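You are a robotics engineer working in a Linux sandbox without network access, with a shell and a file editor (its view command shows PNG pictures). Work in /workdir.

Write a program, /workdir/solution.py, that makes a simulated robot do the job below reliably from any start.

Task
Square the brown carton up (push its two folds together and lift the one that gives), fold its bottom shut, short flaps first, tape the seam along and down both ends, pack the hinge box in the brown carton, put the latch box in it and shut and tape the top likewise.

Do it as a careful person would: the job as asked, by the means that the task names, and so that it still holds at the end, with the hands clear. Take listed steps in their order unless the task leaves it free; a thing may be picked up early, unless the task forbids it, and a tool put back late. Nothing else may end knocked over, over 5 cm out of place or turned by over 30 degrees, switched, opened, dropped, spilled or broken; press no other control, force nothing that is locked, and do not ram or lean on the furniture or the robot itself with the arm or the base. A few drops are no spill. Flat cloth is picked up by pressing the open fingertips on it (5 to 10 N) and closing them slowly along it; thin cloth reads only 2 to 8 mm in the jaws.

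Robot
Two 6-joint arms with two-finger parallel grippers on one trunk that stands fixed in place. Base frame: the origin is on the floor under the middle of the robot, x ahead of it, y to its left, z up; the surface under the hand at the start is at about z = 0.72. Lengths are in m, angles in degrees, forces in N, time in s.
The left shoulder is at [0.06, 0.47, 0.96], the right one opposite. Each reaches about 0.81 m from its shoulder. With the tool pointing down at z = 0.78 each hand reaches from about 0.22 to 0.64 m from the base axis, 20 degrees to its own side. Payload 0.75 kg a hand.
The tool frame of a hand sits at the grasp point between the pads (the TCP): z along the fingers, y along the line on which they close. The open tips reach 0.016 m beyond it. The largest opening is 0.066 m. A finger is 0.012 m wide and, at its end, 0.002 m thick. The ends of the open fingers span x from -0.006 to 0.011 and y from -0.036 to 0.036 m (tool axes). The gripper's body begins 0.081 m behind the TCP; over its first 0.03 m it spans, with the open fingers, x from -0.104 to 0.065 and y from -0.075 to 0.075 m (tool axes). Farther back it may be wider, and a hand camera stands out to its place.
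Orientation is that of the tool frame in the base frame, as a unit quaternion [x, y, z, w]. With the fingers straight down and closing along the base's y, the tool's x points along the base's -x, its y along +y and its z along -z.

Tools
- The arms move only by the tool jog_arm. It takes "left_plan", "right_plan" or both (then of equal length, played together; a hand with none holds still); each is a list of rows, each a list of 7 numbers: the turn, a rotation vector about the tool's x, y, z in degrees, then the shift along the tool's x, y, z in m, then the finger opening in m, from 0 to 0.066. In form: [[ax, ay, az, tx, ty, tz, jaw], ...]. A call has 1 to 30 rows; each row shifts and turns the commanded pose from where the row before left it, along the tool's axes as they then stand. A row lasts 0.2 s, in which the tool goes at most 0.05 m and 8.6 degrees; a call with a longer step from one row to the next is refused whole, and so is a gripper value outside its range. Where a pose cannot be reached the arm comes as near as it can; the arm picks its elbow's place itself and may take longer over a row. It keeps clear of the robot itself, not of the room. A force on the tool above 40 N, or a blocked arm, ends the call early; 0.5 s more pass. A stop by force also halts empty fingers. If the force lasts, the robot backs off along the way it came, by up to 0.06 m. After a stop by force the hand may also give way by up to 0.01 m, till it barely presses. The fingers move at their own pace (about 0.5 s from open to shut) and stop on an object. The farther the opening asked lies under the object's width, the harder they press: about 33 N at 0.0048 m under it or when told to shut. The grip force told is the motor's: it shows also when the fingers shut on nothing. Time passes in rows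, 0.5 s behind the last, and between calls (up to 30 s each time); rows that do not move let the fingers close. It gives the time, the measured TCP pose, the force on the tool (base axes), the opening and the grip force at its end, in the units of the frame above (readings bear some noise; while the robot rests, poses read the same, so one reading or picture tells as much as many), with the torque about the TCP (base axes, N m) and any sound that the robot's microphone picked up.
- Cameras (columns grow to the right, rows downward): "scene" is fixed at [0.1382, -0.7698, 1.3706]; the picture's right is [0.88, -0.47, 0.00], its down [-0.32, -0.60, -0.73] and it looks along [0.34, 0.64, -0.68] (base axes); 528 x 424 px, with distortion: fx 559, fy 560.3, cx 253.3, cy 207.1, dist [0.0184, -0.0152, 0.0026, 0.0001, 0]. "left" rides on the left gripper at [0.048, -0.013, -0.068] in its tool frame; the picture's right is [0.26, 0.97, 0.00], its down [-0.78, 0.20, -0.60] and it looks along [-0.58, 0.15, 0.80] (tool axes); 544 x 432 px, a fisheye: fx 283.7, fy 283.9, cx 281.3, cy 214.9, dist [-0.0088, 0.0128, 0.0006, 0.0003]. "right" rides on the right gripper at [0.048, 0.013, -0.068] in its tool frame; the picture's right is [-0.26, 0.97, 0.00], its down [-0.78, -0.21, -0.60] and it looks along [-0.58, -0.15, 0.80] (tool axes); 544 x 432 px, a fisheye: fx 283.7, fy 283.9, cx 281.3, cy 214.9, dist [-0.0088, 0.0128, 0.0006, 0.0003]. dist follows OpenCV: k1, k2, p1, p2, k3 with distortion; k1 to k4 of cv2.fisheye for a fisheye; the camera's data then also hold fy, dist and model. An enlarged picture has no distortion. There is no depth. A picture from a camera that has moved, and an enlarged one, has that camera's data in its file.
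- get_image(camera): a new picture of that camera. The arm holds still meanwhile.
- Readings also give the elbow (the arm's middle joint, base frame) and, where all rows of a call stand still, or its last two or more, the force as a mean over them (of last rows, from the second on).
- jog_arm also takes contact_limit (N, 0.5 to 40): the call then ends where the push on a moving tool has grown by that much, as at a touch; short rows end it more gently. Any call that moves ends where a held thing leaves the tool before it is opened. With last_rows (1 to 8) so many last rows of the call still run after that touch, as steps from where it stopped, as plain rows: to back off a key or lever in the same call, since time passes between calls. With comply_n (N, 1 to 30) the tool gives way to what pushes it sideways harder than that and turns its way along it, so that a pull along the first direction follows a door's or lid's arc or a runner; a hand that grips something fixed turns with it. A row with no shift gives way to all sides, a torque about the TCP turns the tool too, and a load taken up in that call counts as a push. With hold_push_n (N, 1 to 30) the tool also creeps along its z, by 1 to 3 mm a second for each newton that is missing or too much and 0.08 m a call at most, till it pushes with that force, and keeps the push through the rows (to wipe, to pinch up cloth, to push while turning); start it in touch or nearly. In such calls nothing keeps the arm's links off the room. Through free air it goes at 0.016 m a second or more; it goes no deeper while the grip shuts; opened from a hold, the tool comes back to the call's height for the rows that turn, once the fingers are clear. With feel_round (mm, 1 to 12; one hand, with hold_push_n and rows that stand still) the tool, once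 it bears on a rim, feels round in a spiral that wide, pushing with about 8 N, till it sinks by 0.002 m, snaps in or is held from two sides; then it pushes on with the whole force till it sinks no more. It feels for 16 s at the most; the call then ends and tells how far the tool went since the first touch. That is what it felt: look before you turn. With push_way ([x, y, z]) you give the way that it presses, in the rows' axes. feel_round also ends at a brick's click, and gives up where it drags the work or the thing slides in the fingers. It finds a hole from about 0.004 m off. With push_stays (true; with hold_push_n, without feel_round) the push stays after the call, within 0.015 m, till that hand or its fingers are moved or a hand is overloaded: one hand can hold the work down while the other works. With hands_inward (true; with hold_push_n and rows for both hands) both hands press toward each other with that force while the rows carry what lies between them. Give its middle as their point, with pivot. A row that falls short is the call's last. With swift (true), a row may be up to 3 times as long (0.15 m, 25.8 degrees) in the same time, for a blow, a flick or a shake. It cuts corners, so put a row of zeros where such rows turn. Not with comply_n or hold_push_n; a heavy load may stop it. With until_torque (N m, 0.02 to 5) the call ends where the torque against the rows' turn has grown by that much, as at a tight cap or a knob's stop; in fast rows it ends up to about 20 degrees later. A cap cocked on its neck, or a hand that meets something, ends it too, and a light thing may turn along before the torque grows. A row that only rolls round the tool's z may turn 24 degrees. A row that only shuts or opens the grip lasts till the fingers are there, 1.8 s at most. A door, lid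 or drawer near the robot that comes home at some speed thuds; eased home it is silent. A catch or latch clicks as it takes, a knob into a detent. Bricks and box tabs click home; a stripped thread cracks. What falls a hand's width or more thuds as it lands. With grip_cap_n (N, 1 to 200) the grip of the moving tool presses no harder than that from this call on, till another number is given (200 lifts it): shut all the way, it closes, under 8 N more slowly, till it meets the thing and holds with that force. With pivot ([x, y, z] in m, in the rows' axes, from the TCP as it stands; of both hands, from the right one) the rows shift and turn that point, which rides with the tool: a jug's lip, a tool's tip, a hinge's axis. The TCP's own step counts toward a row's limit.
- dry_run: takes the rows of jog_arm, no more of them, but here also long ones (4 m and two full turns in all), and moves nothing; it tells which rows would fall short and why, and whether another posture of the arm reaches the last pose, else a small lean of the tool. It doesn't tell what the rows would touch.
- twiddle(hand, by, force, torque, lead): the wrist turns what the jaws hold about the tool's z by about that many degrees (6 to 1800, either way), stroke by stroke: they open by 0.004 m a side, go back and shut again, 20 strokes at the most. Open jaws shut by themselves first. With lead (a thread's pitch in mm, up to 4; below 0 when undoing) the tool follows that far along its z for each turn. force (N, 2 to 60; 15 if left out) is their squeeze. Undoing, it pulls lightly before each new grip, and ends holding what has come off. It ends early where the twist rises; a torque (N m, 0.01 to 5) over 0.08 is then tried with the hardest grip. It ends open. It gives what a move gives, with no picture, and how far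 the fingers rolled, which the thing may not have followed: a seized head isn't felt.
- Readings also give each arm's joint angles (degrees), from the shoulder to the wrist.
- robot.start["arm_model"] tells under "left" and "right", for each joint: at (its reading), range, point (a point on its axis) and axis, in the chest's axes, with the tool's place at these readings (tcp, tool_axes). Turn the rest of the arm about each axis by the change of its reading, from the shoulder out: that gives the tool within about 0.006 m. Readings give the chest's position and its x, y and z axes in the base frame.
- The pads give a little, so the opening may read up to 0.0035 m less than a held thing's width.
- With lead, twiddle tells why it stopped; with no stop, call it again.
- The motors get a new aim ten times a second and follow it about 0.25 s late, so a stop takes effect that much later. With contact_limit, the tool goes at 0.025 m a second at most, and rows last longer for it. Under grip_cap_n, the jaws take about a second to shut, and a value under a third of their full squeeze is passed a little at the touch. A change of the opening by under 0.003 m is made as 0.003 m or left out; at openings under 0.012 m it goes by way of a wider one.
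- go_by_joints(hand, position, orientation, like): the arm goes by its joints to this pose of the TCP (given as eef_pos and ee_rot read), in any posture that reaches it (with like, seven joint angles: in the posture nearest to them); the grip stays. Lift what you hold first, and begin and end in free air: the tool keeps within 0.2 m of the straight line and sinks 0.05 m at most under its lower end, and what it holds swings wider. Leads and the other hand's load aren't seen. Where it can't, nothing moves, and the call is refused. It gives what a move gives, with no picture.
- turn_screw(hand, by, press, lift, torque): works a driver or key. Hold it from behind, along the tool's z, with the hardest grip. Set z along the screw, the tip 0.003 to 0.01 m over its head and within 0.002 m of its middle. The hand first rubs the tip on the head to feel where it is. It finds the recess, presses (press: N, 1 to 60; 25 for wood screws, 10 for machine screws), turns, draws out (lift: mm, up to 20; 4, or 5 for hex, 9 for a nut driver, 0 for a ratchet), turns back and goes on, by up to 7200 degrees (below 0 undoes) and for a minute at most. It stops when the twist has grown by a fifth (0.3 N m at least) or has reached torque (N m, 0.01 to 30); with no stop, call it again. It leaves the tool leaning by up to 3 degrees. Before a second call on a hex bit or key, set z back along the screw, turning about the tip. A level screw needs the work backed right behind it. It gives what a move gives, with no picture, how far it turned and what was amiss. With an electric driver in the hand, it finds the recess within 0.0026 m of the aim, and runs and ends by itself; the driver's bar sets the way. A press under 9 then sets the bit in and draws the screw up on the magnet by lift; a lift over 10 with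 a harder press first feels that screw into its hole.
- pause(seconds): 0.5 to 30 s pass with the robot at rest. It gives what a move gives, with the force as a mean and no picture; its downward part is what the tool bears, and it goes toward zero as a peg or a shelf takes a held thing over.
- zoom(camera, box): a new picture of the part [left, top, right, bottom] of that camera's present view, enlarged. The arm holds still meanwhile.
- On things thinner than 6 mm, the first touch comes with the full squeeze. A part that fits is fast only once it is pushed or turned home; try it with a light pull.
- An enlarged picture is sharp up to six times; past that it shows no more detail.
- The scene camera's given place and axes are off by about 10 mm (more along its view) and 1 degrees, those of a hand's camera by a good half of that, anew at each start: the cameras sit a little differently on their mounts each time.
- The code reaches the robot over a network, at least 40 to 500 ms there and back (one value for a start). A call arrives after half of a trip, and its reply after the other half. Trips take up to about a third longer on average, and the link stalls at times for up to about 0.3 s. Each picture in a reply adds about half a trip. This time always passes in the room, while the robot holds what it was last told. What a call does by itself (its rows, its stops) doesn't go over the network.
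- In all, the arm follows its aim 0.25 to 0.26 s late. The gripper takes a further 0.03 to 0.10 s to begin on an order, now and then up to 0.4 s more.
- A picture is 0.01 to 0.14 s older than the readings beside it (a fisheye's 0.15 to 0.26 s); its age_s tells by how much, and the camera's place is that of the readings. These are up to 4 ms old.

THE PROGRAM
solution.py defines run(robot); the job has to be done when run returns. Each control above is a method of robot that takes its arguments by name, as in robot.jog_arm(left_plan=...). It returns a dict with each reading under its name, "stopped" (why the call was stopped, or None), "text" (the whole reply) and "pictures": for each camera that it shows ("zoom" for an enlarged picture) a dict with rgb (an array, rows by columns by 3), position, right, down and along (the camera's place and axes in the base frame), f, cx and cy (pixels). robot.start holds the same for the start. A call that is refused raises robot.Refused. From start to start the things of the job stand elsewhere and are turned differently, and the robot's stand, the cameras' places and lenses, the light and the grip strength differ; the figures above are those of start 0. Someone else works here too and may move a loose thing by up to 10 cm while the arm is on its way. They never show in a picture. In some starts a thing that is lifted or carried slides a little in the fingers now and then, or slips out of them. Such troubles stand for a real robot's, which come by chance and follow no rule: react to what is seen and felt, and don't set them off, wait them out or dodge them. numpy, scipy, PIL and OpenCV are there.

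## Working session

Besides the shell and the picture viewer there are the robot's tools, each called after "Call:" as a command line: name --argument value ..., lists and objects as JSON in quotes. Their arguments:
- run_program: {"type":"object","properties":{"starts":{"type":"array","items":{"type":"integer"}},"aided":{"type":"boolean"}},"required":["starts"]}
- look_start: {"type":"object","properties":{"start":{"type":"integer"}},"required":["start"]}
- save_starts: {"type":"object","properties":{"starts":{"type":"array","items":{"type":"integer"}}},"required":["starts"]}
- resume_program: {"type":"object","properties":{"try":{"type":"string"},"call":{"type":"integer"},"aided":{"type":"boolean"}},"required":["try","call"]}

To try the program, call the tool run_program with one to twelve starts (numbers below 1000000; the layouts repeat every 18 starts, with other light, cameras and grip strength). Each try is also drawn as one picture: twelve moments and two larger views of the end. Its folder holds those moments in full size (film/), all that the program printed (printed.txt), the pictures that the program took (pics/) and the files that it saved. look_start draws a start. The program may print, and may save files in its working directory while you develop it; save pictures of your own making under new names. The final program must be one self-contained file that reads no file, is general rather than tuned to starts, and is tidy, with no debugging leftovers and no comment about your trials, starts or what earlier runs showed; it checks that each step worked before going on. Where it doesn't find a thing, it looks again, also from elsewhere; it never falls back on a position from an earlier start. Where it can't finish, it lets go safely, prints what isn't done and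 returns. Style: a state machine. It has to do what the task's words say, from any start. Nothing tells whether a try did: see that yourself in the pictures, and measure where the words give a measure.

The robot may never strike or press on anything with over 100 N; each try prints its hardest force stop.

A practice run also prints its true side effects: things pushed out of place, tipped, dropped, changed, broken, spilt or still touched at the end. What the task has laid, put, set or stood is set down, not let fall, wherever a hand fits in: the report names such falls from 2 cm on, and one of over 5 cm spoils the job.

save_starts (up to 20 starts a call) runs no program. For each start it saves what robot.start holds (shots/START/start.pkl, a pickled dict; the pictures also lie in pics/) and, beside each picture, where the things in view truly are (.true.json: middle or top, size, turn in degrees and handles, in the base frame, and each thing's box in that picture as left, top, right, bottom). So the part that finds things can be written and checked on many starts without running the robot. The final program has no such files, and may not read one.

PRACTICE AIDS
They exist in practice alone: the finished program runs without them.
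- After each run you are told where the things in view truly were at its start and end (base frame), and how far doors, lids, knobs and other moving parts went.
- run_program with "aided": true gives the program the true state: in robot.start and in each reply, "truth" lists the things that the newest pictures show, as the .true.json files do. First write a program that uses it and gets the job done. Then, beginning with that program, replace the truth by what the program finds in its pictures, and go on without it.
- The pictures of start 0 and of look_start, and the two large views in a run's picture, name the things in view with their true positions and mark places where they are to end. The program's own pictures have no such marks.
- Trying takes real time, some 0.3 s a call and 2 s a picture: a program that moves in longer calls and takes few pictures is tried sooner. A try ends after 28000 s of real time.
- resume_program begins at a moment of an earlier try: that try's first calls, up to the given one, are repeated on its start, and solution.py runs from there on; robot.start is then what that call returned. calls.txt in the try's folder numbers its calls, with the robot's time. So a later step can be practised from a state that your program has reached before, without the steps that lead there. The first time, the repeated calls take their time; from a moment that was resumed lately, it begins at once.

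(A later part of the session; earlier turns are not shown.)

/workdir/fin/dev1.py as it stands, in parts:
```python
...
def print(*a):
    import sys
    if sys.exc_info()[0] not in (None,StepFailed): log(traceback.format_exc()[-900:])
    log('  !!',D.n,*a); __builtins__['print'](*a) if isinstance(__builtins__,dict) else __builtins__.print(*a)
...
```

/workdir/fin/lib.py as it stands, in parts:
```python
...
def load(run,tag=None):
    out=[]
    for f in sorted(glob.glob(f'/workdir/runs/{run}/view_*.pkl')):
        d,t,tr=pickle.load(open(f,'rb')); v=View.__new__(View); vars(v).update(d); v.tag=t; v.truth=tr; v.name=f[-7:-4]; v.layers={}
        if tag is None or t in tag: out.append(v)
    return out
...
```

```bash
cd /workdir/fin; cat m7*.py m8*.py | tail -n +331; cat m9*.py
```

```text
    arms.swing(each(lambda side: [shifted(outside[HAND_AT[side]], mouth[:3, :3] @ [side * 0.05, 0, 0.045])]), jaw=BOTH_SHUT)
    arms.move({hand: [target] for hand, target in outside.items()}, step=0.015, free=True)
    angle = min(angles)
    for end, force in ((25, 5), (60, 8), (91, 11)):
        if end > angle:
            sweep_flaps(arms, mouth, folding_long, angle, end, force, 0.008)
            angle = end
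    arms.pause(5)
    sweep_flaps(arms, mouth, folding_long, angle, 35, 0, 0.01)
    withdraw(arms, mouth, 0.06, 0.08)


@dataclass
class Load:
    """A thing in the jaws, the way by which the hand came to it, and the weight that the hand bears."""
    thing: Thing
    grip: np.ndarray
    way: list
    weight: float = 0


def take(arms, thing, grip):
    """Takes hold of a thing, looking twice on the way whether it still lies there. Returns the load."""
    hand = thing.hand
    arms.swing({hand: way_to(thing, grip)[:1]}, jaw={hand: thing.opening}, hold=2)
    thing = locate_again(thing, arms.picture(hand), 0.02)
    arms.move({hand: way_to(thing, grip)[1:2]}, step=0.02, free=True)
    arms.settle(hand)
    thing = locate_again(thing, arms.picture(hand), 0.008)
    way = way_to(thing, grip)
    arms.move({hand: way[2:]}, step=0.012)
    arms.move(jaw={hand: SHUT}, hold=4)
    if abs(arms[hand].gap - thing.width) > 0.005:
        let_go(arms, hand, thing.opening, way[-2::-1])
        raise StepFailed(f'the jaws have missed the {thing.name}')
    arms[hand].load = Load(thing, grip, way)
    return arms[hand].load


def let_go(arms, hand, opening, way):
    arms[hand].load = None
    arms.move(jaw={hand: opening}, hold=3)
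    arms.move({hand: way}, step=0.025)


def put_back(arms, hand):
    """Sets the load down where it was taken from."""
    load = arms[hand].load
    taken = load.way[-1]
    arms.swing({hand: [raised(taken, max(0.15, arms[hand].aim[2, 3] - taken[2, 3] - 0.03))]}, step=0.025)
    arms.move({hand: [raised(taken, 0.018)]}, step=0.015)
    arms.move({hand: [taken]}, step=0.004)
    load.weight = 0
    arms.move({hand: [taken] * 2})
    let_go(arms, hand, load.thing.opening, load.way[-2::-1])


def lower_box(arms, put, beyond=0.0):
    """Lowers a box step by step, if need be beyond that pose, till the hand stays behind: the box may have slid."""
    def behind():
        return arms['left'].pose[2, 3] - arms['left'].aim[2, 3]

    arms.move({'left': [raised(put, 0.016)]}, step=0.012, hold=1)
    in_air = behind()
    for height in steps(0.012, -0.004 - beyond, 0.004):
        arms.move({'left': [raised(put, height)]}, hold=1)
        if behind() - in_air > 0.003:
            return


def park_box(arms, box, grip, put):
    taken = take(arms, box, grip).way[-1]
    arms.move({'left': [raised(taken, 0.05)]}, step=0.015)
    arms.swing({'left': [raised(blend(taken, put, share), 0.05) for share in (0.33, 0.67, 1)]}, step=0.025)
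    lower_box(arms, put)
    let_go(arms, 'left', OPEN, [backed(put, HOVER)])


def pack_box(arms, box, floor, filled):
    """Sets a box down across the middle of the carton's floor, on top of what fills it to that height."""
    grip, bed, put = carrying(box, [floor @ pose([0, -0.005, filled], rz(-90))], tilts=(14,), along=0.014)
    above = raised(put, TABLE + 0.19 - bed[2, 3])
    taken = take(arms, box, grip).way[-1]
    arms.move({'left': [raised(taken, 0.19)]}, step=0.025)
    arms.swing({'left': [above]}, step=0.025, hold=2)
    arms.settle('left')
    lower_box(arms, put, filled)
    let_go(arms, 'left', box.width + 0.014, [raised(above, 0.02)])


def slide_gun(arms, end):
    load = arms['right'].load
    way = way_to(end, load.grip)
    arms.move({'right': [raised(load.way[-1], 0.002), raised(way[-1], 0.002), way[-1]]}, step=0.008, turn=4)
    let_go(arms, 'right', GUN.opening, way[-2::-1])


def carry_gun(arms, frame):
    """Lifts the gun and brings it to a pose. The hand's camera tells how it has sunk or slid in the jaws on the way."""
    load = arms['right'].load
    before = locate_held(GUN, arms.picture('right'), load.grip)
    load.weight = GUN.weight
    arms.move({'right': [raised(load.way[-1], 0.02)]}, step=0.005)
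    arms.move({'right': [raised(load.way[-1], 0.15)]}, step=0.015)
    arms.swing({'right': [frame @ load.grip]}, step=0.02, hold=2)
    load.grip = load.grip @ inverse(before) @ locate_held(GUN, arms.picture('right'), load.grip)


def run_tape(arms, mouth):
    """Rolls the gun up the right end, along the seam and down the left end, while the left hand holds the flaps."""
    wall, top = END + ROLLER_RADIUS, 0.017
    carry_gun(arms, mouth @ rolling(-wall - 0.06, 0.03, -30))
    grip = arms['right'].load.grip

    def roll(force, *points):
        arms.move({'right': [mouth @ rolling(*point) @ grip for point in points]}, step=0.006, turn=4,
                  push={'right': mouth[:3, :3] @ force})

    arms.swing({'left': [mouth @ straddling(0.06, 0.14), mouth @ straddling(0.02, 0.075)]}, jaw={'left': OPEN})
    arms.move({'left': [mouth @ straddling(0.02, 0.007)]}, step=0.01, push={'left': -11 * UP})
    arms['right'].contact = apply(inverse(grip), ROLLER)
    roll(NO_FORCE, (-wall - 0.02, -0.035, -38), (-wall - 0.002, -0.035, -38))
    roll((7, 0, 0), (-wall, -0.035, -38))
    roll((7.5, 0, 0), (-wall, -0.008, -38))
    roll(NO_FORCE, (-wall - 0.001, 0.004, -34), (-0.121, 0.016, -28), (-0.112, 0.02, -22), (-0.103, 0.019, -18))
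    roll((0, 0, -6), (-0.102, top, -18))
    roll((1, 0, -6), (-0.055, top, -3))
    arms.move({'left': [mouth @ straddling(0.02, 0.015), mouth @ straddling(0.03, 0.05)]}, step=0.008, push={'left': NO_FORCE})
    arms.swing({'left': [mouth @ beside_seam(0.04)]}, jaw={'left': SHUT})
    arms.move({'left': [mouth @ beside_seam(0.007)]}, step=0.008, push={'left': -9 * UP})
    roll((1, 0, -6), (-0.01, top, 8), (0.03, top, 18), (0.07, top, 27), (0.102, top, 34))
    roll(NO_FORCE, (0.113, 0.019, 40), (0.123, 0.014, 46), (wall + 0.003, 0.002, 52), (wall + 0.001, -0.01, 52))
    roll((-7, 0, 0), (wall, -0.011, 52))
    roll((-7.5, 0, 0), (wall, -0.035, 52))
    roll(NO_FORCE, (wall, -0.035, 52), (wall + 0.015, -0.035, 48))
    roll(NO_FORCE, (wall + 0.035, 0, 30), (wall + 0.035, 0.05, 10), (wall + 0.03, 0.11, 0))
    arms['right'].contact = TIP
    held = arms['left'].aim
    arms.move({'left': [held, held, shifted(held, [0.02, 0.05, 0.08])]}, push={'left': NO_FORCE})


# ---------------------------------------------------------------- the job

class State(Enum):
    """The steps of the job. Each looks first: it goes on if its aim is reached, else it acts and is entered again."""
    CALIBRATE = 'finding the flat carton'
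    PARK_BOXES = 'making room'
    FETCH_FLAT = 'drawing the flat carton near'
    READY_GUN = 'laying the tape gun ready'
    RECALIBRATE = 'measuring the flat carton'
    SQUARE = 'squaring the carton up'
    STAND_UP = 'standing the carton up'
    SPREAD = 'opening the long flaps'
    PACK = 'packing the boxes'
    FOLD_SHORTS = 'folding the short flaps'
    FOLD_LONGS = 'folding the long flaps'
    TAPE = 'taping the seam'
    TURN_OVER = 'turning the carton over'
    RETURN_GUN = 'putting the tape gun back'
    FINISHED = 'finished'


LOOKOUTS = {'left': list(itertools.product((0.42, 0.3, 0.54), (0.14, 0.02, 0.27, -0.09, 0.39))),
            'right': list(itertools.product((0.43, 0.31, 0.55), (-0.52, -0.38, -0.66)))}
FOLD_GAPS = (0.0125, 0.014, 0.0115)  # openings of the right jaws for squaring, taken in turn
MOST_VISITS = 8


class Job:
    def __init__(self, robot):
        self.arms = Arms(robot)
        self.calibration = Calibration({hand: self.arms[hand].mount for hand in SIDE})
        self.state, self.end = State.CALIBRATE, 'bottom'
        self.visits = Counter()
        self.carton, self.guesses, self.views = None, [], []
        self.spots, self.gun_home = {}, None
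        self.packed, self.in_hand = [], None

    # ------------------------------------------------------------ looking

    def rest(self, *hands):
        self.arms.swing({hand: [REST] for hand in hands or SIDE})

    def view(self, hand, target, way=(0.15, 0, -1), distance=0.36):
        self.arms.swing({hand: [viewpoint(hand, self.arms[hand].mount, target, way, distance)]}, jaw={hand: OPEN}, hold=2)
        return self.arms.picture(hand)

    def find(self, thing):
        """Looks for a thing where it should be, then farther and farther off."""
        first = self.spots.get(thing, LOOKOUTS[thing.hand][0])
        for spot in sorted({first, *LOOKOUTS[thing.hand]}, key=lambda spot: math.dist(spot, first)):
            found = locate(thing, self.view(thing.hand, (*spot, TABLE + 0.02)))
            if found:
                self.spots[thing] = found.place[:2]
                return found
        raise StepFailed(f'the {thing.name} is not to be seen')

    def note_flat(self, place):
        self.carton, self.guesses = Carton(tuple(place), ON_SIDE, FLAT), []

    def tour(self, poses):
        """Looks at the flat carton from all sides, and so learns the errors of the arms."""
        self.rest()
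        views = []
        for hand in SIDE:
            for q in poses[hand]:
                self.arms.swing({hand: [np.array(q, float)]}, jaw={hand: OPEN}, hold=2)
                views.append(self.arms.picture(hand))
            self.rest(hand)
        self.note_flat(self.calibration.add(views))
        for hand in SIDE:
            self.arms[hand].set_errors(*self.calibration.errors(hand, self.calibration.values))

    def look(self):
        """Finds out how the carton stands, unless that is known. Returns the frame of its mouth."""
        aims = list(self.guesses)
        for _ in range(4):
            if not aims:
                break
            aim = aims.pop(0)
            target, heading = (*aim.place[:2], TABLE + aim.height), aim.place[2]
            self.arms.swing(each(lambda side: [viewpoint(HAND_AT[side], self.arms[HAND_AT[side]].mount, target,
                                                         rz(heading) @ [-0.6 * side, -0.1, -0.8], 0.38)]), jaw=BOTH_OPEN, hold=2)
            self.views = [self.arms.picture(hand) for hand in SIDE]
            found = locate_carton(self.views, self.guesses)
            if found and near(found.place, aim.place, 0.05, 25):
                self.carton, self.guesses, aims = found, [], []
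            elif found:
                self.guesses.insert(0, found)
                aims.insert(0, found)
        if self.guesses:
            raise StepFailed('the carton is not to be seen as it should stand')
        return self.carton.mouth

    def expect(self, **changes):
        """Notes what the next action should make of the carton."""
        self.guesses = [replace(self.carton, **changes), self.carton]

    # ------------------------------------------------------------ bringing things to their places

    def bring_to(self, place, distance=0.025, angle=10):
        """Returns the frame of the carton's mouth, once the carton stands at that place."""
        for _ in range(3):
            mouth = self.look()
            if near(self.carton.place, place, distance, angle):
                return mouth
            self.expect(place=place)
            shove(self.arms, mouth, place)
        raise StepFailed('the carton does not come to its place')

    def park(self, box):
        others = [self.spots[other] for other in BOXES if other != box and other not in self.packed]
        free = [place for place in BOX_PLACES if all(math.dist(place[:2], other) > 0.125 for other in others)]
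        grip, bed, put = carrying(box, [on_table(place) for place in free])
        park_box(self.arms, box, grip, put)
        self.spots[box] = tuple(bed[:2, 3])

    def take_gun(self, gun, grip):
        load = take(self.arms, gun, grip)
        self.gun_home = self.gun_home or load.thing.place

    def gun_at(self, place, distance, angle):
        """Returns the gun if it lies at that place, and slides it there if not."""
        gun = self.find(GUN)
        if gun.tipped:
            raise StepFailed('the tape gun lies upside down')
        if near(gun.place, place, distance, angle):
            return gun
        grip, end = sliding(gun, place)
        self.take_gun(gun, grip)
        slide_gun(self.arms, end)
        self.spots[GUN] = end.place[:2]
        return None

    # ------------------------------------------------------------ the states

    def calibrate(self):
        self.tour(WIDE_TOUR)
        return State.PARK_BOXES

    def park_boxes(self):
        astray = [box for box in map(self.find, BOXES) if not parked(box)]
        if astray:
            self.park(max(astray, key=lambda box: box.place[1]))
            return State.PARK_BOXES
        self.rest('left')
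        return State.FETCH_FLAT

    def fetch_flat(self):
        view = self.view('right', (*self.carton.place[:2], TABLE), (0.3, 0.5, -1), 0.4)
        self.note_flat(locate_flat(view, self.carton.place))
        start = self.carton.place
        if near(start, FLAT_PLACE, 0.015, 5):
            self.rest()
            return State.READY_GUN
        turn = np.clip(wrap(FLAT_PLACE[2] - start[2]), -40, 40)
        paths, end = dragging(start, (*FLAT_PLACE[:2], start[2] + turn))
        drag_flat(self.arms, start, paths)
        self.note_flat(end)
        self.rest('left')
        return State.FETCH_FLAT

    def ready_gun(self):
        return State.RECALIBRATE if self.gun_at(GUN_PLACE, 0.02, 8) else State.READY_GUN

    def recalibrate(self):
        if len(self.calibration.rounds) < 2:
            self.tour(CLOSE_TOUR)
        return State.SQUARE

    def square(self):
        self.look()
        carton = self.carton
        if carton.shear > 76:
            return State.STAND_UP
        if carton.shear < 8 and not near(carton.place, FLAT_PLACE, 0.025, 8):
            return State.FETCH_FLAT
        self.guesses = [carton.sheared(shear) for shear in (SQUARE, FLAT, 65, 40, 18)]
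        hands = Squaring(self.arms, carton, FOLD_GAPS[(self.visits[self.state, self.end] - 1) % len(FOLD_GAPS)])
        hands.bend(hands.pry() if carton.shear < 8 else hands.join(carton.shear))
        return State.SQUARE

    def stand_up(self):
        self.look()
        if self.carton.height == ON_FLAPS:
            return State.SPREAD
        start = self.carton.place
        self.expect(place=FOLD_PLACE, height=ON_FLAPS)
        turn_over(self.arms, start, FOLD_PLACE, (-90, 0), (-0.017, 0), (-ON_FLAPS, ON_FLAPS))
        return State.STAND_UP

    def spread(self):
        mouth = self.bring_to(FOLD_PLACE)
        bend, enough = (50, -15) if self.end == 'bottom' else (72, -32)
        if max(self.carton.longs) < enough:
            return State.FOLD_SHORTS if self.end == 'bottom' else State.PACK
        self.expect(longs=(24 - bend, 24 - bend))
        spread_longs(self.arms, mouth, bend)
        return State.SPREAD

    def pack(self):
        mouth = self.bring_to(FOLD_PLACE)
        self.rest('right')
        if self.in_hand and shows_inside(self.view('left', mouth[:3, 3], (0, -0.1, -1), 0.3), mouth, self.in_hand):
            self.packed.append(self.in_hand)
            self.in_hand = None
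        if len(self.packed) == len(BOXES):
            return State.FOLD_SHORTS
        box = self.find(BOXES[len(self.packed)])
        if parked(box):
            self.in_hand = box
            self.expect()
            pack_box(self.arms, box, raised(on_table(self.carton.place), CARD), sum(other.height for other in self.packed))
        else:
            if math.dist(box.place[:2], self.carton.place[:2]) < 0.25:
                self.bring_to(TAPE_PLACE)
            self.park(self.find(box))
        return State.PACK

    def fold_shorts(self):
        mouth = self.bring_to(FOLD_PLACE)
        if min(self.carton.shorts) > 72:
            return State.FOLD_LONGS
        self.expect(shorts=(86, 86))
        fold_shorts(self.arms, mouth)
        return State.FOLD_SHORTS

    def fold_longs(self):
        mouth = self.bring_to(FOLD_PLACE)
        angles = self.carton.longs
        if min(angles) > 38:
            return State.TAPE
        self.expect(longs=(53, 53))
        fold_longs(self.arms, mouth, angles)
        return State.FOLD_LONGS

    def tape(self):
        mouth = self.bring_to(TAPE_PLACE, 0.015, 5)
        if self.carton.shut and min(tape_tints(self.views, mouth)) > 0.15:
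            return State.TURN_OVER if self.end == 'bottom' else State.RETURN_GUN
        if not self.carton.shut and min(self.carton.longs) < 30:
            return State.FOLD_LONGS
        self.rest('right')
        gun = self.gun_at(GUN_PLACE, 0.03, 12)
        if gun:
            self.take_gun(gun, TAPING_GRIP)
            self.expect(shut=True)
            run_tape(self.arms, mouth)
            put_back(self.arms, 'right')
        self.rest('right')
        return State.TAPE

    def turn_over(self):
        self.look()
        if self.carton.height == ON_BOTTOM:
            self.end = 'top'
            return State.SPREAD
        if self.carton.height == ON_FLAPS:
            self.bring_to(FOLD_PLACE)
        start, tilt = self.carton.place, 0 if self.carton.height == ON_FLAPS else -90
        self.guesses = [Carton(FOLD_PLACE, ON_BOTTOM), self.carton, Carton(FOLD_PLACE, ON_SIDE, shut=True)]
        turn_over(self.arms, start, FOLD_PLACE, (tilt, -180), (0, -0.0145), (-ON_FLAPS, ON_BOTTOM + CARD / 2))
        return State.TURN_OVER

    def return_gun(self):
        self.rest()
        if self.gun_home and not self.gun_at(self.gun_home, 0.015, 8):
            return State.RETURN_GUN
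        self.rest()
        return State.FINISHED

    # ------------------------------------------------------------ running

    def recover(self):
        """Ends any push, draws the hands clear and puts back what they hold."""
        arms = self.arms
        arms.pause(1)
        for arm in arms.arm.values():
            arm.contact, arm.load = TIP, None if arm.empty else arm.load
        arms.move(push=NO_PUSH)
        for hand in SIDE:
            draw_clear(arms, hand)
            if arms[hand].load:
                put_back(arms, hand)
        self.rest()
        if self.carton and not self.guesses:
            self.expect()

    def give_up(self):
        print(f'Not done: {self.state.value} (at work on the {self.end}) and the steps after it.')
        return State.FINISHED if self.state == State.RETURN_GUN else State.RETURN_GUN

    def attempt(self, action, what):
        """Says whether an action went through. Whatever goes wrong, the job must get the chance to let go safely."""
        try:
            self.state = action() or self.state
        except Exception as failure:
            print(f'While {what}: {failure}.')
            return False
        return True

    def step(self):
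        self.visits[self.state, self.end] += 1
        tired = self.visits[self.state, self.end] > MOST_VISITS
        if not self.attempt(self.give_up if tired else getattr(self, self.state.name.lower()), self.state.value):
            if not any(self.attempt(self.recover, 'drawing the hands clear') for _ in range(3)):
                self.give_up()
                self.state = State.FINISHED


def run(robot):
    job = Job(robot)
    while job.state != State.FINISHED:
        job.step()
```

```bash
cd /workdir/fin; cat dev0.py dev1.py; cat x6.py x7.py; cat L.sh V.py Z.py lib.py
```

```text
import pickle,time
np.set_printoptions(precision=4, suppress=True, linewidth=170)
_f=open('log.txt','a')
def log(*a): _f.write(' '.join(map(str,a))+'\n'); _f.flush()
class D: n=0; truth={}; seen=set(); views=[]; last=None; tag=''
_call=Arms.call
def call(self,control,**kw):
    r=_call(self,control,**kw); D.n+=1; D.last=r; D.seen=set()
    for t in r.get('truth') or []: D.truth[t['name']]=t; D.seen.add(t['name'])
    for l in r['text'].split('\n'):
        if l.startswith(('heard','right hand','left hand')) and 'rip' not in l: log('  h',D.n,l[:140])
    return r
Arms.call=call
_pic=Arms.picture
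def picture(self,hand):
    v=_pic(self,hand); pickle.dump((dict(vars(v)),D.tag,{k:D.truth[k] for k in D.seen}),open('view_%03d.pkl'%D.n,'wb')); return v
Arms.picture=picture
def miss(a,h): return (a[h].pose[:3,3]-a[h].aim[:3,3])*1000
# development wrapper: logging, resume, truth comparison
import os,traceback
CFG=dict(resume=None,override=False,stop=None)
exec(open('/workdir/fin/cfg.py').read())
ROWS=CFG.get('rows',30)
def true_carton(old):
    t=D.truth; P=[];Q=[]; A2,B2=LONG+CARD/2,SHORT+CARD/2
    def add(n,k,p):
        if n in D.fresh and k in t[n]: P.append(p); Q.append(t[n][k])
    add('brown carton','centre',[0,-B2,0])
    for w,p in (('left',[A2,0]),('right',[-A2,0]),('back',[0,B2]),('front',[0,-B2])):
        add('brown carton %s wall'%w,'centre',p+[0]); h=SHORT_HINGE if w in('left','right') else LONG_HINGE
        add('brown carton %s top flap'%w,'pivot',p+[h]); add('brown carton %s bottom flap'%w,'pivot',p+[-h])
    if len(P)<4: return None
    P=np.array(P,float);Q=apply(D.G,Q); R=Rotation.align_vectors(Q-Q.mean(0),P-P.mean(0))[0].as_matrix(); c=Q.mean(0)-R@P.mean(0)
    flipx=R[:2,0]@[cos(old.place[2]),sin(old.place[2])]<0; x=-R[:,0] if flipx else R[:,0]; head=np.degrees(np.arctan2(x[1],x[0]))
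    e='top' if R[2,2]>0 else 'bottom'; g=lambda w: t.get('brown carton %s %s flap'%(w,e),{}).get('now',np.nan)
    sh=(g('right'),g('left')) if flipx else (g('left'),g('right')); lo=(g('back'),g('front')) if np.cross(UP,x)@R[:,1]>0 else (g('front'),g('back'))
    hs=(ON_SIDE,) if abs(R[2,2])<0.5 else (ON_FLAPS,ON_BOTTOM); h=min(hs,key=lambda h:abs(c[2]-TABLE-h))
    D.R=R; D.c=c; D.ctilt=(round(c[2]-TABLE-h,4),R[2].round(2))
    return Carton((c[0],c[1],head),h,t['brown carton left wall']['now'],sh,lo,min(lo)>88)
def fmt(c): return 'x %.4f y %.4f h %.1f z %.3f sh %.1f S %.0f %.0f L %.0f %.0f'%(*c.place,c.height,c.shear,*c.shorts,*c.longs)
_lc=locate_carton; _fc=fit_carton
def fit_carton(*a):
    r=_fc(*a); D.q.append(round(r[0],2)); return r
def locate_carton(views,guesses):
    D.fresh=D.seen|D.before; expected=guesses[0]; tr=true_carton(expected) if D.truth else None; D.q=[]
    pickle.dump((vars(expected),tr and vars(tr)),open('look_%03d.pkl'%D.n,'wb'))
    if CFG['override'] and tr: log(D.n,'  true',fmt(tr),*D.ctilt); return tr
    c=_lc(views,guesses); o=''
    if c and tr:
        d=c.values-tr.values; d[3]=abs(c.shear-90)-abs(tr.shear-90)
        if c.shut: d[4:]=0
        o='err %.1f %.1f h %.1f sh %.0f F %.0f %.0f %.0f %.0f'%(*d[:2]*1e3,*d[2:])
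        if abs(d[:2]).max()>0.003 or abs(d[2])>2 or abs(d[3:]).max()>8 or c.height!=tr.height or c.shut!=tr.shut or abs(D.ctilt[0])>0.002: o+=' !! %s'%(D.ctilt,)
    log(D.n,'  carton',fmt(c) if c else '!! None '+(fmt(tr)+str(D.ctilt) if tr else ''),'q',*D.q,o); return c
_tt=tape_tints
def tape_tints(*a):
    r=_tt(*a); log('    tints',np.round(r,2)); return r
def print(*a):
    import sys
    if sys.exc_info()[0] not in (None,StepFailed): log(traceback.format_exc()[-900:])
    log('  !!',D.n,*a); __builtins__['print'](*a) if isinstance(__builtins__,dict) else __builtins__.print(*a)
_call3=Arms.call; D.pos={}; D.rel={}
def call3(self,control,**kw):
    r=_call3(self,control,**kw)
    for n in ('hinge box','latch box','red tape gun','brown carton'):
        if n in D.seen:
            t=D.truth[n]; c=np.array(t['centre']); h='right' if 'gun' in n else 'left'; a=self[h]
            rel=apply(inverse(a.pose)@D.G,c)
            if n!='brown carton' and a.jaw==0 and abs(a.gap-{'h':0.0475,'l':0.0445,'r':0.0235}[n[0]])<(0.006 if h=='right' else 0.0014) and np.linalg.norm(rel)<0.1:
                o=D.rel.get(n)
                if o is None or D.n>o[1]+3 or np.abs(rel-o[0]).max()>0.004: log(D.n,'  held',n,(rel*1e3).round().astype(int),'tilt',t['tilt'],'gap %.4f'%a.gap); o=D.rel[n]=[rel,0]
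                o[1]=D.n
            elif n!='brown carton' and n in D.pos and np.linalg.norm(c-D.pos[n])>0.008: log(D.n,'  now',n,D.pos[n],'->',c,'yaw',t['yaw'],'tilt',t['tilt'])
            D.pos[n]=c
    if CFG.get('trace') and D.tag.startswith(CFG['trace']) and control=='jog_arm':
        T=D.truth; c=T['brown carton']; log(D.n,'tr',c['centre'],c['yaw'],c['tilt'],'sh',T['brown carton left wall']['now'],*['%s %s F%s'%(h[0],(apply(self[h].pose,TIP)*1e3).round().astype(int),np.round(r[h+'_wrist_force']).astype(int)) for h in SIDE])
    return r
Arms.call=call3
_pic2=Arms.picture
def picture2(self,hand):
    D.before=D.lastpic; v=_pic2(self,hand); D.lastpic=set(D.seen); return v
Arms.picture=picture2; D.lastpic=set(); D.G=pose()
NAMES={'hinge box':'hinge box','latch box':'latch box','tape gun':'red tape gun'}
def true_place(name):
    t=D.truth[name]; T=D.G@on_table([*t['centre'][:2],t['yaw']]); return np.array([T[0,3],T[1,3],np.degrees(np.arctan2(T[1,0],T[0,0]))])
def errs(p,full=False):
    n=NAMES[p.name]
    if n not in D.seen: return 'unseen'
    t=true_place(n); e=np.r_[(np.array(p.place)-t)[:2]*1e3,wrap(p.place[2]-t[2],360 if p==GUN else 180)]
    bad=abs(e[:2]).max()>5 or abs(e[2])>4 or D.truth[n]['tilt']>5
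    return 'err %.1f %.1f %.1f'%tuple(e)+(' !! true %s z %.3f tilt %s tipped %s'%(t.round(3),D.truth[n]['centre'][2],D.truth[n]['tilt'],p.tipped) if bad else '')
def tru(thing):
    n=NAMES[thing.name]; return 'true %s z %.3f tilt %s'%(true_place(n).round(3),D.truth[n]['centre'][2],D.truth[n]['tilt']) if n in D.seen else 'unseen'
_loc=locate
def locate(thing,view):
    p=_loc(thing,view); log(D.n,'  locate',thing.name,*((np.round(p.place,3),errs(p)) if p else ('None',tru(thing)))); return p
_set=settled
def settled(*a):
    r=_set(*a); D.sq='%.2f %.2f'%r[1:]; return r
_la=locate_again
def locate_again(thing,view,reach):
    try: p=_la(thing,view,reach)
    except StepFailed: log(D.n,'   again FAILED',D.sq,np.round(thing.place,3),tru(thing)); raise
    log(D.n,'   again',D.sq,errs(p)); return p
_lh=locate_held
def locate_held(thing,view,grip):
    g=_lh(thing,view,grip); d=inverse(g)@grip; n=NAMES[thing.name]
    log(D.n,'   in hand: centre',(inverse(g)[:3,3]*1e3).round(1),'turn %.1f'%turn_of(d[:3,:3])[1],'true centre',(apply(inverse(view.tool)@D.G,np.array(D.truth[n]['centre']))*1e3).round(1) if n in D.seen else ''); return g
_si=shows_inside
def shows_inside(view,mouth,box):
    P=apply(mouth,[(x,y,-0.02) for x in np.arange(-0.104,0.105,0.002) for y in np.arange(-0.07,0.071,0.002)]); P=P[view.shows(P)]
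    log(D.n,'  inside',box.name,*['%s %.1f'%(c,lookup(layer(view,'pure '+c),view.pixels(P)).sum()*0.04) for c in ('blue','yellow')],'of %.0f'%(len(P)*0.04),*[(apply(inverse(mouth)@D.G,np.array(D.truth[b.name]['centre']))*1e3).round() for b in BOXES if b.name in D.seen])
    return _si(view,mouth,box)
_conf=check_flat
def check_flat(view,place):
    log(D.n,'  check flat',agreement(view,flat_faces(place),'card',9)); _conf(view,place)
def flat_true():
    c=D.truth['brown carton']; return np.r_[apply(pose(c['centre'],rz(c['yaw'])),[0.075,0,0])[:2],c['yaw']+180]
_tour=Job.tour
def tour(self,poses):
    _tour(self,poses); o=''
    if D.truth: D.G=on_table(self.carton.place)@inverse(on_table(flat_true())); o=((self.carton.place-flat_true())*[1e3,1e3,1]).round(1)
    log(D.n,'  flat',np.array(self.carton.place),o)
Job.tour=tour
_move=Arms.move
def move(self,paths=None,jaw=None,push=None,**kw):
    import inspect
    try: _move(self,paths,jaw,push,**kw)
    finally:
        fr=[f for f in inspect.stack(0)[1:5] if f.function not in ('swing','settle','move','sweep_flaps','roll','withdraw')][0]
        hs=[h for h in SIDE if h in (paths or {}) or h in (jaw or {}) or h in (push or {})]
        _m.write('%d %s:%d '%(D.n,fr.function,fr.lineno)+' | '.join('%s tip %s miss %s F %s gap %.4f'%(h[0],apply(self[h].pose,TIP).round(4),((apply(self[h].pose,self[h].contact)-apply(self[h].aim,self[h].contact))*1e3).round(1),np.round(D.last.get(h+'_wrist_force',0)),self[h].gap) for h in hs)+'\n'); _m.flush()
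Arms.move=move; _m=open('moves.txt','a')
_step=Job.step
def step(self):
    r=self.arms.robot; self.arms.robot=None; P=D.states.setdefault(D.n,pickle.dumps((plain(self),D.G,D.truth))); self.arms.robot=r
    pickle.dump(D.states,open('states.pkl','wb')); D.tag=self.state.name+'/'+self.end
    log('[%d]'%D.n,D.tag,'t=%s'%(D.last or {}).get('clock',''))
    D.steps=getattr(D,'steps',0)+1
    if CFG['stop'] and D.tag.startswith(CFG['stop']) or D.steps>CFG.get('steps',999): self.state=State.FINISHED; return
    _step(self)
Job.step=step; D.states={}
def plain(o):
    if isinstance(o,State): return ('@',type(o).__name__,o.name)
    if type(o).__name__ in ('Job','Arms','Arm','Calibration','View','Match','Outline','Carton','Box','Gun','Load'):
        return ('#',type(o).__name__,{k:plain(v) for k,v in vars(o).items() if k!='layers'})
    if isinstance(o,dict): return ('{',type(o).__name__,[(plain(k),plain(v)) for k,v in o.items()])
    if isinstance(o,(list,tuple)): return ('[',type(o).__name__,[plain(v) for v in o])
    return o
def rich(o):
    if not isinstance(o,tuple): return o
    k,n,v=o
    if k=='@': return State[v]
    if k=='#':
        c=globals()[n]; x=c.__new__(c); vars(x).update({a:rich(b) for a,b in v.items()})
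        if n=='View': x.layers={}
        return x
    if k=='{': d={rich(a):rich(b) for a,b in v}; return Counter(d) if n=='Counter' else d
    return (tuple if n=='tuple' else list)(rich(a) for a in v)
_init=Job.__init__
def init(self,robot):
    if not CFG['resume']: return _init(self,robot)
    run_,n=CFG['resume']; S=pickle.load(open(f'/workdir/runs/{run_}/states.pkl','rb')); D.states={k:v for k,v in S.items() if k<=n}
    try: _init(self,type('R',(),{'start':pickle.load(open('/workdir/shots/0/start.pkl','rb'))}))
    except Exception: traceback.print_exc()
    p,D.G,D.truth=pickle.loads(S[n]); vars(self).update(vars(rich(p))); self.arms.robot=robot; D.n=n
Job.__init__=init
_run=run
def run(robot):
    try: _run(robot)
    except Exception: log(traceback.format_exc()); print(traceback.format_exc()[-300:])

_lf=locate_flat
def locate_flat(view,expected):
    p=_lf(view,expected); o=''
    if D.truth: T=D.G@on_table(flat_true()); o='err %.1f %.1f %.1f'%(*((p[:2]-T[:2,3])*1e3),wrap(p[2]-np.degrees(np.arctan2(T[1,0],T[0,0]))))
    log(D.n,'  flat',np.round(p,3),'expected',np.round(expected,3),o); return p

_pry=Squaring.pry
def pry(self):
    try: return _pry(self)
    finally: log(D.n,'  pry radius %.4f'%np.linalg.norm(self.tip('right')-self.crease),'shear',D.truth and D.truth['brown carton left wall']['now'])
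Squaring.pry=pry
_mv=Arms.move
def mv(self,paths=None,jaw=None,push=None,**kw):
    _mv(self,paths,jaw,push,**kw)
    a=self['right']
    if not getattr(D,'quiet',1) and a.load and a.contact is not TIP and 'right' in (paths or {}):
        D.fresh=set(D.truth); c=true_carton(Carton(TAPE_PLACE,ON_FLAPS)); M=inverse(pose(D.c,D.R if D.R[2,2]>0 else D.R@rx(180)))
        M=inverse(c.mouth); t=D.truth['red tape gun']; C=apply(M@D.G,t['centre']); H=apply(M@D.G,t['handles'][0])
        G=M@a.pose@inverse(a.load.grip); d=G[:3,:3]@[-0.0937,-0.017,0]; R=Rotation.align_vectors([unit(H-C)],[unit(d)])[0].as_matrix()@G[:3,:3]
        k=inverse(D.mouth); f=lambda p:(p*1e3).round().astype(int)
        log(D.n,'roller true',f(C+R@ROLLER),'own',f(apply(k@a.pose,a.contact)),'aim',f(apply(k@a.aim,a.contact)),'carton',f(apply(k,c.mouth[:3,3])),D.ctilt[1],'F',(k[:3,:3]@D.last['right_wrist_force']).round(),'gap %.1f'%(a.gap*1e3),'red tape gun' in D.seen)
Arms.move=mv
_rt=run_tape
def run_tape(arms,mouth): D.mouth=mouth; _rt(arms,mouth)
import inspect
def run_tape(arms, mouth):
    D.mouth=mouth; V=CFG['variants'].pop(0); log('V',V); R=V.get('rake',52); adv=V.get('adv',0)/1e3; F=V.get('F',7.5)
    wall, top = END + ROLLER_RADIUS, 0.017
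    carry_gun(arms, mouth @ rolling(-wall - 0.06, 0.03, -30))
    grip = arms['right'].load.grip
    def roll(force, *points, step=0.006):
        arms.move({'right': [mouth @ rolling(*point) @ grip for point in points]}, step=step, turn=4, push={'right': mouth[:3, :3] @ force})
    arms.swing({'left': [mouth @ straddling(0.06, 0.14), mouth @ straddling(0.02, 0.075)]}, jaw={'left': OPEN})
    arms.move({'left': [mouth @ straddling(0.02, 0.007)]}, step=0.01, push={'left': -11 * UP})
    roll(NO_FORCE, (-wall - 0.02, -0.035, -38), (-wall - 0.002, -0.035, -38))
    arms['right'].contact = apply(inverse(grip), ROLLER); D.quiet=True
    roll((7, 0, 0), (-wall, -0.035, -38))
    roll((7.5, 0, 0), (-wall, -0.008, -38))
    roll(NO_FORCE, (-wall - 0.001, 0.004, -34), (-0.121, 0.016, -28), (-0.112, 0.02, -22), (-0.103, 0.019, -18))
    roll((0, 0, -6), (-0.102, top, -18))
    roll((1, 0, -6), (-0.055, top, -3))
    arms.move({'left': [mouth @ straddling(0.02, 0.015), mouth @ straddling(0.03, 0.05)]}, step=0.008, push={'left': NO_FORCE})
    arms.swing({'left': [mouth @ beside_seam(0.04)]}, jaw={'left': SHUT})
    arms.move({'left': [mouth @ beside_seam(0.007)]}, step=0.008, push={'left': -9 * UP})
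    roll((1, 0, -6), (-0.01, top, 8), (0.03, top, 18), (0.07, top, 27), (0.102, top, 34)); D.quiet=False
    roll(NO_FORCE, (0.113, 0.019, 40), (0.123, 0.014, (40+R)/2), (wall + 0.003, 0.002, R), (wall + 0.001, V.get('z0',-0.010), R))
    roll((-F+0.5, 0, 0), (wall-adv, V.get('z0',-0.010)-0.001, R))
    roll((-F, 0, 0), (wall-adv, -0.035, R), step=V.get('step',0.006)); D.quiet=True
    roll(NO_FORCE, (wall, -0.035, R), (wall + 0.015, -0.035, R-4))
    roll(NO_FORCE, (wall + 0.035, 0, 30), (wall + 0.035, 0.05, 10), (wall + 0.03, 0.11, 0))
    arms['right'].contact = TIP
    held = arms['left'].aim
    arms.move({'left': [held, held, shifted(held, [0.02, 0.05, 0.08])]}, push={'left': NO_FORCE})
#!/bin/bash
# L.sh START [RUN] : log of a run, shortened
cd /workdir/runs; n=${2:-$(ls -d [0-9]*|tail -1|cut -d_ -f1)}; for d in ${n}_start${1:-*}; do echo "== $d"; grep -v -E '^\s+(File "solution.py", line [0-9]+, in (run|step|move)|~|try: _|job.step|_step|self.state =)' $d/log.txt | grep -v -E '^\s+[~^]+$' | tr -s ' ' | cut -c1-150; done
from lib import *
ims=[]; cols=int(sys.argv[1])
for a in sys.argv[2:]:
    if 'start' in a: vs={int(v.name):v for v in load(a)}; continue
    v=vs[int(a)]; im=v.rgb[:,:,::-1].copy(); cv2.putText(im,v.name+' '+v.hand+' '+v.tag,(60,20),0,0.6,(0,255,255),1); ims.append(im)
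mont(ims,'/tmp/a.png',cols,min(544,1600//cols))
from lib import *
# Z.py run view... : crops round the carton
vs={int(v.name):v for v in load(sys.argv[1])}; ims=[]
for a in sys.argv[2:]:
    v=vs[int(a)]; im=cv2.resize(v.rgb[0:260,130:420,::-1],None,fx=2.7,fy=2.7,interpolation=cv2.INTER_CUBIC); cv2.putText(im,v.name+' '+v.hand,(20,20),0,0.6,(0,255,255),1); ims.append(im)
mont(ims,'/tmp/a.png',2,780)
import pickle,sys,glob,json,time
for _m in sorted(glob.glob('/workdir/fin/m[0-9]_*.py')): exec(compile(open(_m).read(),_m,'exec'))
np.set_printoptions(precision=4,suppress=True,linewidth=170)
sys.path.insert(0,'/workdir'); from mont import mont
class Fake:
    class Refused(Exception): pass
    def __init__(s,n): s.start=pickle.load(open(f'/workdir/shots/{n}/start.pkl','rb'))
def startview(n,h):
    a=Arms(Fake(n)); return View(h,a.robot.start['pictures'][h],a[h].reading,a[h].pose,a[h].mount,a[h].gap)
def load(run,tag=None):
    out=[]
    for f in sorted(glob.glob(f'/workdir/runs/{run}/view_*.pkl')):
        d,t,tr=pickle.load(open(f,'rb')); v=View.__new__(View); vars(v).update(d); v.tag=t; v.truth=tr; v.name=f[-7:-4]; v.layers={}
        if tag is None or t in tag: out.append(v)
    return out
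def truths(vs):
    t={}
    for v in vs: t.update(v.truth)
    return t

def flat_true(t):
    c=t['brown carton']; return np.r_[apply(pose(c['centre'],rz(c['yaw'])),[0.075,0,0])[:2],c['yaw']+180]
def loadcal(run,tag=None):
    vs=load(run,tag); m,x,G=pickle.load(open(f'/workdir/runs/{run}/cal.pkl','rb')); c=Calibration(m); c.correct(vs,x); return vs,G
def mine(G,t):
    T=G@on_table([*t['centre'][:2],t['yaw']]); return np.array([T[0,3],T[1,3],np.degrees(np.arctan2(T[1,0],T[0,0]))])
def draw(v,blocks,col=(0,255,0),im=None,crop=None,s=3):
    if im is None: im=cv2.resize(v.rgb[:,:,::-1],None,fx=s,fy=s,interpolation=cv2.INTER_CUBIC)
    o=outline(blocks,v.pose[:3,3],0.004); P=o.points(blocks); U=(v.pixels(P)+0.5)*s-0.5
    for u in U[v.shows(P)]: cv2.circle(im,tuple(map(int,u.round())),1,col,-1)
    if crop:
        c=np.clip((U.min(0)+U.max(0))/2,crop*s,np.array([544,432])*s-crop*s).astype(int); im=im[c[1]-crop*s:c[1]+crop*s,c[0]-crop*s:c[0]+crop*s]
    return im
def mk(d):
    d=dict(d); d.pop('seen',0); d.setdefault('shut',min(d['longs'])>88); return Carton(**d)
def looks(run):
    vs={int(v.name):v for v in load(run)}; out=[]
    for f in sorted(glob.glob(f'/workdir/runs/{run}/look_*.pkl')):
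        n=int(f[-7:-4]); e,t=pickle.load(open(f,'rb'))
        if n in vs and n-1 in vs: out.append((n,[vs[n-1],vs[n]],mk(e),t and mk(t)))
    return out
def fmt(c): return 'x %.4f y %.4f h %.1f z %.3f sh %.1f S %.0f %.0f L %.0f %.0f'%(*c.place,c.height,c.shear,*c.shorts,*c.longs)
```

```bash
cd /workdir/fin; ls ../runs/079_start6 | head -30 | tr '\n' ' '; ./L.sh 6 079 | head -70; python3 -c "
import pickle,glob,json
d,t,tr=pickle.load(open(sorted(glob.glob('/workdir/runs/079_start6/view_*.pkl'))[-1],'rb'))
for k,v in tr.items():
    if 'tape' in k or 'gun' in k: print(k,v)
print(list(tr))
"
```

```text
calls.txt film film.png log.txt look_206.pkl look_252.pkl look_298.pkl look_344.pkl look_390.pkl moves.txt pics printed.txt solution.py states.pkl view_205.pkl view_206.pkl view_209.pkl view_211.pkl view_214.pkl view_217.pkl view_221.pkl view_251.pkl view_252.pkl view_255.pkl view_257.pkl view_260.pkl view_263.pkl view_267.pkl view_297.pkl view_298.pkl == 079_start6
[194] TAPE/bottom t=
206 carton x 0.3555 y -0.1304 h 132.8 z 0.121 sh 90.3 S 87 87 L 52 53 q 0.95 err 1.2 -0.2 h -0.1 sh 0 F -1 -0 -0 1
209 locate tape gun [ 0.432 -0.552 7.406] err -0.9 1.2 0.4
211 again 1.00 1.00 err -1.6 0.6 0.4
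214 again 1.00 1.00 err -1.1 0.7 0.3
216 held red tape gun [ 32 -16 26] tilt 0 gap 0.0220
V {'step': 0.002}
217 in hand: centre [ 30.2 -17. 26. ] turn -0.8 true centre [ 32.2 -16.2 25.9]
219 held red tape gun [ 29 -17 30] tilt 8 gap 0.0217
221 in hand: centre [ 27.4 -17. 29.4] turn -9.5 true centre [ 26. -16.9 30.1]
236 roller true [125 -3 -14] own [125 3 -14] aim [127 4 -10] carton [0 4 0] [ 0. -0. -1.] F [ 7. -5. -0.] gap 21.7 True
237 roller true [125 -2 -20] own [119 3 -15] aim [126 4 -11] carton [0 4 0] [ 0. 0. -1.] F [14. -8. -3.] gap 22.3 True
238 roller true [126 -1 -46] own [116 4 -37] aim [126 4 -35] carton [0 4 0] [ 0. 0. -1.] F [ 7. -3. 0.] gap 22.6 True
 h 241 heard: snap
246 held red tape gun [ 33 -16 28] tilt 1 gap 0.0217
[249] TAPE/bottom t=552.9
252 carton x 0.3562 y -0.1290 h 132.8 z 0.121 sh 90.4 S 87 87 L 52 53 q 0.93 err 1.4 -0.6 h -0.2 sh 0 F 0 0 0 0
 tints [0.38 0. 0.57]
255 locate tape gun [ 0.436 -0.552 6.525] err -2.3 0.6 0.5
257 again 1.00 1.00 err -1.9 0.3 0.4
260 again 1.00 1.00 err -1.6 0.3 0.4
262 held red tape gun [ 32 -16 26] tilt 0 gap 0.0220
V {'z0': -0.002}
263 in hand: centre [ 30.8 -17. 28.6] turn 0.1 true centre [ 32.3 -16. 25.9]
266 held red tape gun [ 27 -16 30] tilt 97 gap 0.0217
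267 in hand: centre [ 27.6 -17. 29.7] turn -9.4 true centre [ 27.1 -16.5 29.7]
282 roller true [126 -1 -5] own [125 4 -3] aim [127 4 -2] carton [-2 5 0] [ 0. 0. -1.] F [ 12. -10. -2.] gap 21.7 True
283 roller true [126 -2 -7] own [122 4 -2] aim [126 4 -3] carton [-2 5 0] [ 0. 0. -1.] F [ 19. -12. -3.] gap 22.0 True
284 roller true [126 1 -44] own [118 5 -34] aim [126 4 -35] carton [-3 5 0] [ 0. 0. -1.] F [ 6. -1. 1.] gap 22.3 True
 h 287 heard: snap
291 held red tape gun [ 32 -17 29] tilt 2 gap 0.0217
[295] TAPE/bottom t=682.3
298 carton x 0.3577 y -0.1304 h 133.0 z 0.121 sh 90.5 S 87 87 L 52 53 q 0.94 err 0.9 -0.7 h -0.1 sh 0 F 0 0 0 0
 tints [0.37 0.01 0.59]
301 locate tape gun [ 0.441 -0.554 5.877] err -1.4 0.4 -0.2
303 again 1.00 1.00 err -1.5 0.1 -0.2
306 again 1.00 1.00 err -1.4 -0.0 -0.2
308 held red tape gun [ 32 -17 26] tilt 0 gap 0.0217
V {'adv': 3}
309 in hand: centre [ 30.4 -17. 27.9] turn 0.2 true centre [ 31.6 -16.7 25.6]
312 held red tape gun [ 26 -16 30] tilt 97 gap 0.0217
313 in hand: centre [ 27.2 -17. 29.3] turn -9.6 true centre [ 26.3 -15.8 29.7]
328 roller true [129 3 -9] own [127 5 -8] aim [127 4 -10] carton [-3 3 0] [ 0. 0. -1.] F [ 4. -3. 0.] gap 21.7 True
329 roller true [124 4 -21] own [117 6 -14] aim [123 4 -11] carton [-3 3 0] [ 0. 0. -1.] F [ 21. -13. -5.] gap 22.3 True
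330 roller true [125 4 -46] own [114 6 -36] aim [123 4 -35] carton [-4 3 0] [ 0. 0. -1.] F [ 6. -1. 2.] gap 22.6 True
 h 333 heard: snap
337 held red tape gun [ 33 -17 29] tilt 2 gap 0.0217
[341] TAPE/bottom t=812.6
344 carton x 0.3611 y -0.1290 h 133.4 z 0.121 sh 90.5 S 87 87 L 52 53 q 0.94 err 0.8 -0.4 h 0.1 sh 0 F 0 0 0 0
 tints [ 0.39 -0.03 0.58]
347 locate tape gun [ 0.446 -0.556 5.125] err -1.8 0.4 0.1
349 again 1.00 1.00 err -1.6 0.2 -0.0
352 again 1.00 1.00 err -1.5 0.1 -0.0
354 held red tape gun [ 30 -16 26] tilt 0 gap 0.0217
V {'adv': 6}
355 in hand: centre [ 28.3 -17. 26.9] turn -0.4 true centre [ 30.1 -15.9 25.6]
358 held red tape gun [ 24 -17 29] tilt 98 gap 0.0217
359 in hand: centre [ 25.2 -17. 28.7] turn -10.3 true centre [ 24.2 -16.5 29.2]
374 roller true [129 -1 -10] own [126 4 -10] aim [127 4 -10] carton [-3 5 0] [ 0. 0. -1.] F [ 5. -3. -0.] gap 21.7 True
375 roller true [125 -2 -23] own [113 4 -15] aim [120 4 -11] carton [-3 5 0] [ 0. 0. -1.] F [ 21. -14. -4.] gap 22.6 True
376 roller true [126 -2 -48] own [110 5 -36] aim [120 4 -35] carton [-4 5 0] [ 0. 0. -1.] F [ 6. -1. 0.] gap 23.2 True
 h 379 heard: snap
381 held red tape gun [ 29 -18 32] tilt 9 gap 0.0217
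[387] TAPE/bottom t=942.0
390 carton x 0.3635 y -0.1293 h 133.7 z 0.121 sh 90.5 S 87 87 L 52 53 q 0.93 err 1.2 -0.2 h 0.2 sh 0 F 0 0 0 0
 tints [0.39 0. 0.56]
393 locate tape gun [ 0.451 -0.556 4.623] err -2.3 1.3 0.6
395 again 1.00 1.00 err -1.5 0.6 0.5
398 again 1.00 1.00 err -1.8 0.6 0.5
red tape gun {'name': 'red tape gun', 'centre': [0.572, -0.344, 1.008], 'size': [0.307, 0.125, 0.058], 'yaw': 119.0, 'tilt': 97, 'foot_top_z': [0.842, 1.174], 'handles': [[0.584, -0.374, 1.097]]}
['brown carton front bottom flap', 'brown carton', 'brown carton back wall', 'brown carton left top flap', 'latch box', 'hinge box', 'brown carton right bottom flap', 'brown carton right top flap', 'brown carton inside', 'brown carton front top flap', 'brown carton left bottom flap', 'brown carton back bottom flap', 'brown carton right wall', 'leaflet', 'brown carton left wall', 'red tape gun']
```

```bash
cd /workdir/fin; ls old; grep -n -A48 "^def run_tape\|^def tape_seam\|def taping" old/m8*.py | cut -c1-170 | head -90
```

```text
dev1.py
m1_geom.py
m2_arms.py
m3_view.py
m4_shape.py
m5_fit.py
m6_views.py
m7_hands.py
m8_skills.py
m9_job.py
262:def run_tape(arms, mouth):
263-    """Rolls the gun up the right end, along the seam and down the left end, while the left hand holds the flaps."""
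264-    wall, top = END + ROLLER_RADIUS, 0.017
265-
266-    def roll(force, *points):
267-        arms.move({'right': [mouth @ rolling(*point) @ TAPING_GRIP for point in points]}, step=0.006, turn=4,
268-                  push={'right': mouth[:3, :3] @ force})
269-
270-    arms.swing({'right': [mouth @ rolling(-wall - 0.06, 0.03, -30) @ TAPING_GRIP]}, step=0.02, hold=2)
271-    check_grip(arms, 'right', GUN.name, HANDLE)
272-    arms.picture('left')
273-    arms.picture('right')
274-    arms.swing({'left': [mouth @ straddling(0.06, 0.14), mouth @ straddling(0.02, 0.075)]}, jaw={'left': OPEN})
275-    arms.move({'left': [mouth @ straddling(0.02, 0.007)]}, step=0.01, push={'left': -11 * UP})
276-    arms['right'].contact = apply(inverse(TAPING_GRIP), ROLLER)
277-    roll(NO_FORCE, (-wall - 0.02, -0.035, -38), (-wall - 0.002, -0.035, -38))
278-    roll((7, 0, 0), (-wall, -0.035, -38))
279-    roll((7.5, 0, 0), (-wall, -0.008, -38))
280-    roll(NO_FORCE, (-wall - 0.001, 0.004, -34), (-0.121, 0.016, -28), (-0.112, 0.02, -22), (-0.103, 0.019, -18))
281-    roll((0, 0, -6), (-0.102, top, -18))
282-    roll((1, 0, -6), (-0.055, top, -3))
283-    arms.move({'left': [mouth @ straddling(0.02, 0.015), mouth @ straddling(0.03, 0.05)]}, step=0.008, push={'left': NO_FORCE})
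284-    arms.swing({'left': [mouth @ beside_seam(0.04)]}, jaw={'left': SHUT})
285-    arms.move({'left': [mouth @ beside_seam(0.007)]}, step=0.008, push={'left': -9 * UP})
286-    roll((1, 0, -6), (-0.01, top, 8), (0.03, top, 18), (0.07, top, 27), (0.102, top, 34))
287-    roll(NO_FORCE, (0.113, 0.019, 40), (0.123, 0.014, 46), (wall + 0.003, 0.002, 52), (wall + 0.001, -0.01, 52))
288-    roll((-7, 0, 0), (wall, -0.011, 52))
289-    roll((-7.5, 0, 0), (wall, -0.035, 52))
290-    roll(NO_FORCE, (wall, -0.035, 52), (wall + 0.015, -0.035, 48))
291-    roll(NO_FORCE, (wall + 0.035, 0, 30), (wall + 0.035, 0.05, 10), (wall + 0.03, 0.11, 0))
292-    arms['right'].contact = TIP
293-    held = arms['left'].aim
294-    arms.move({'left': [held, held, shifted(held, [0.02, 0.05, 0.08])]}, push={'left': NO_FORCE})
295-
296-
```

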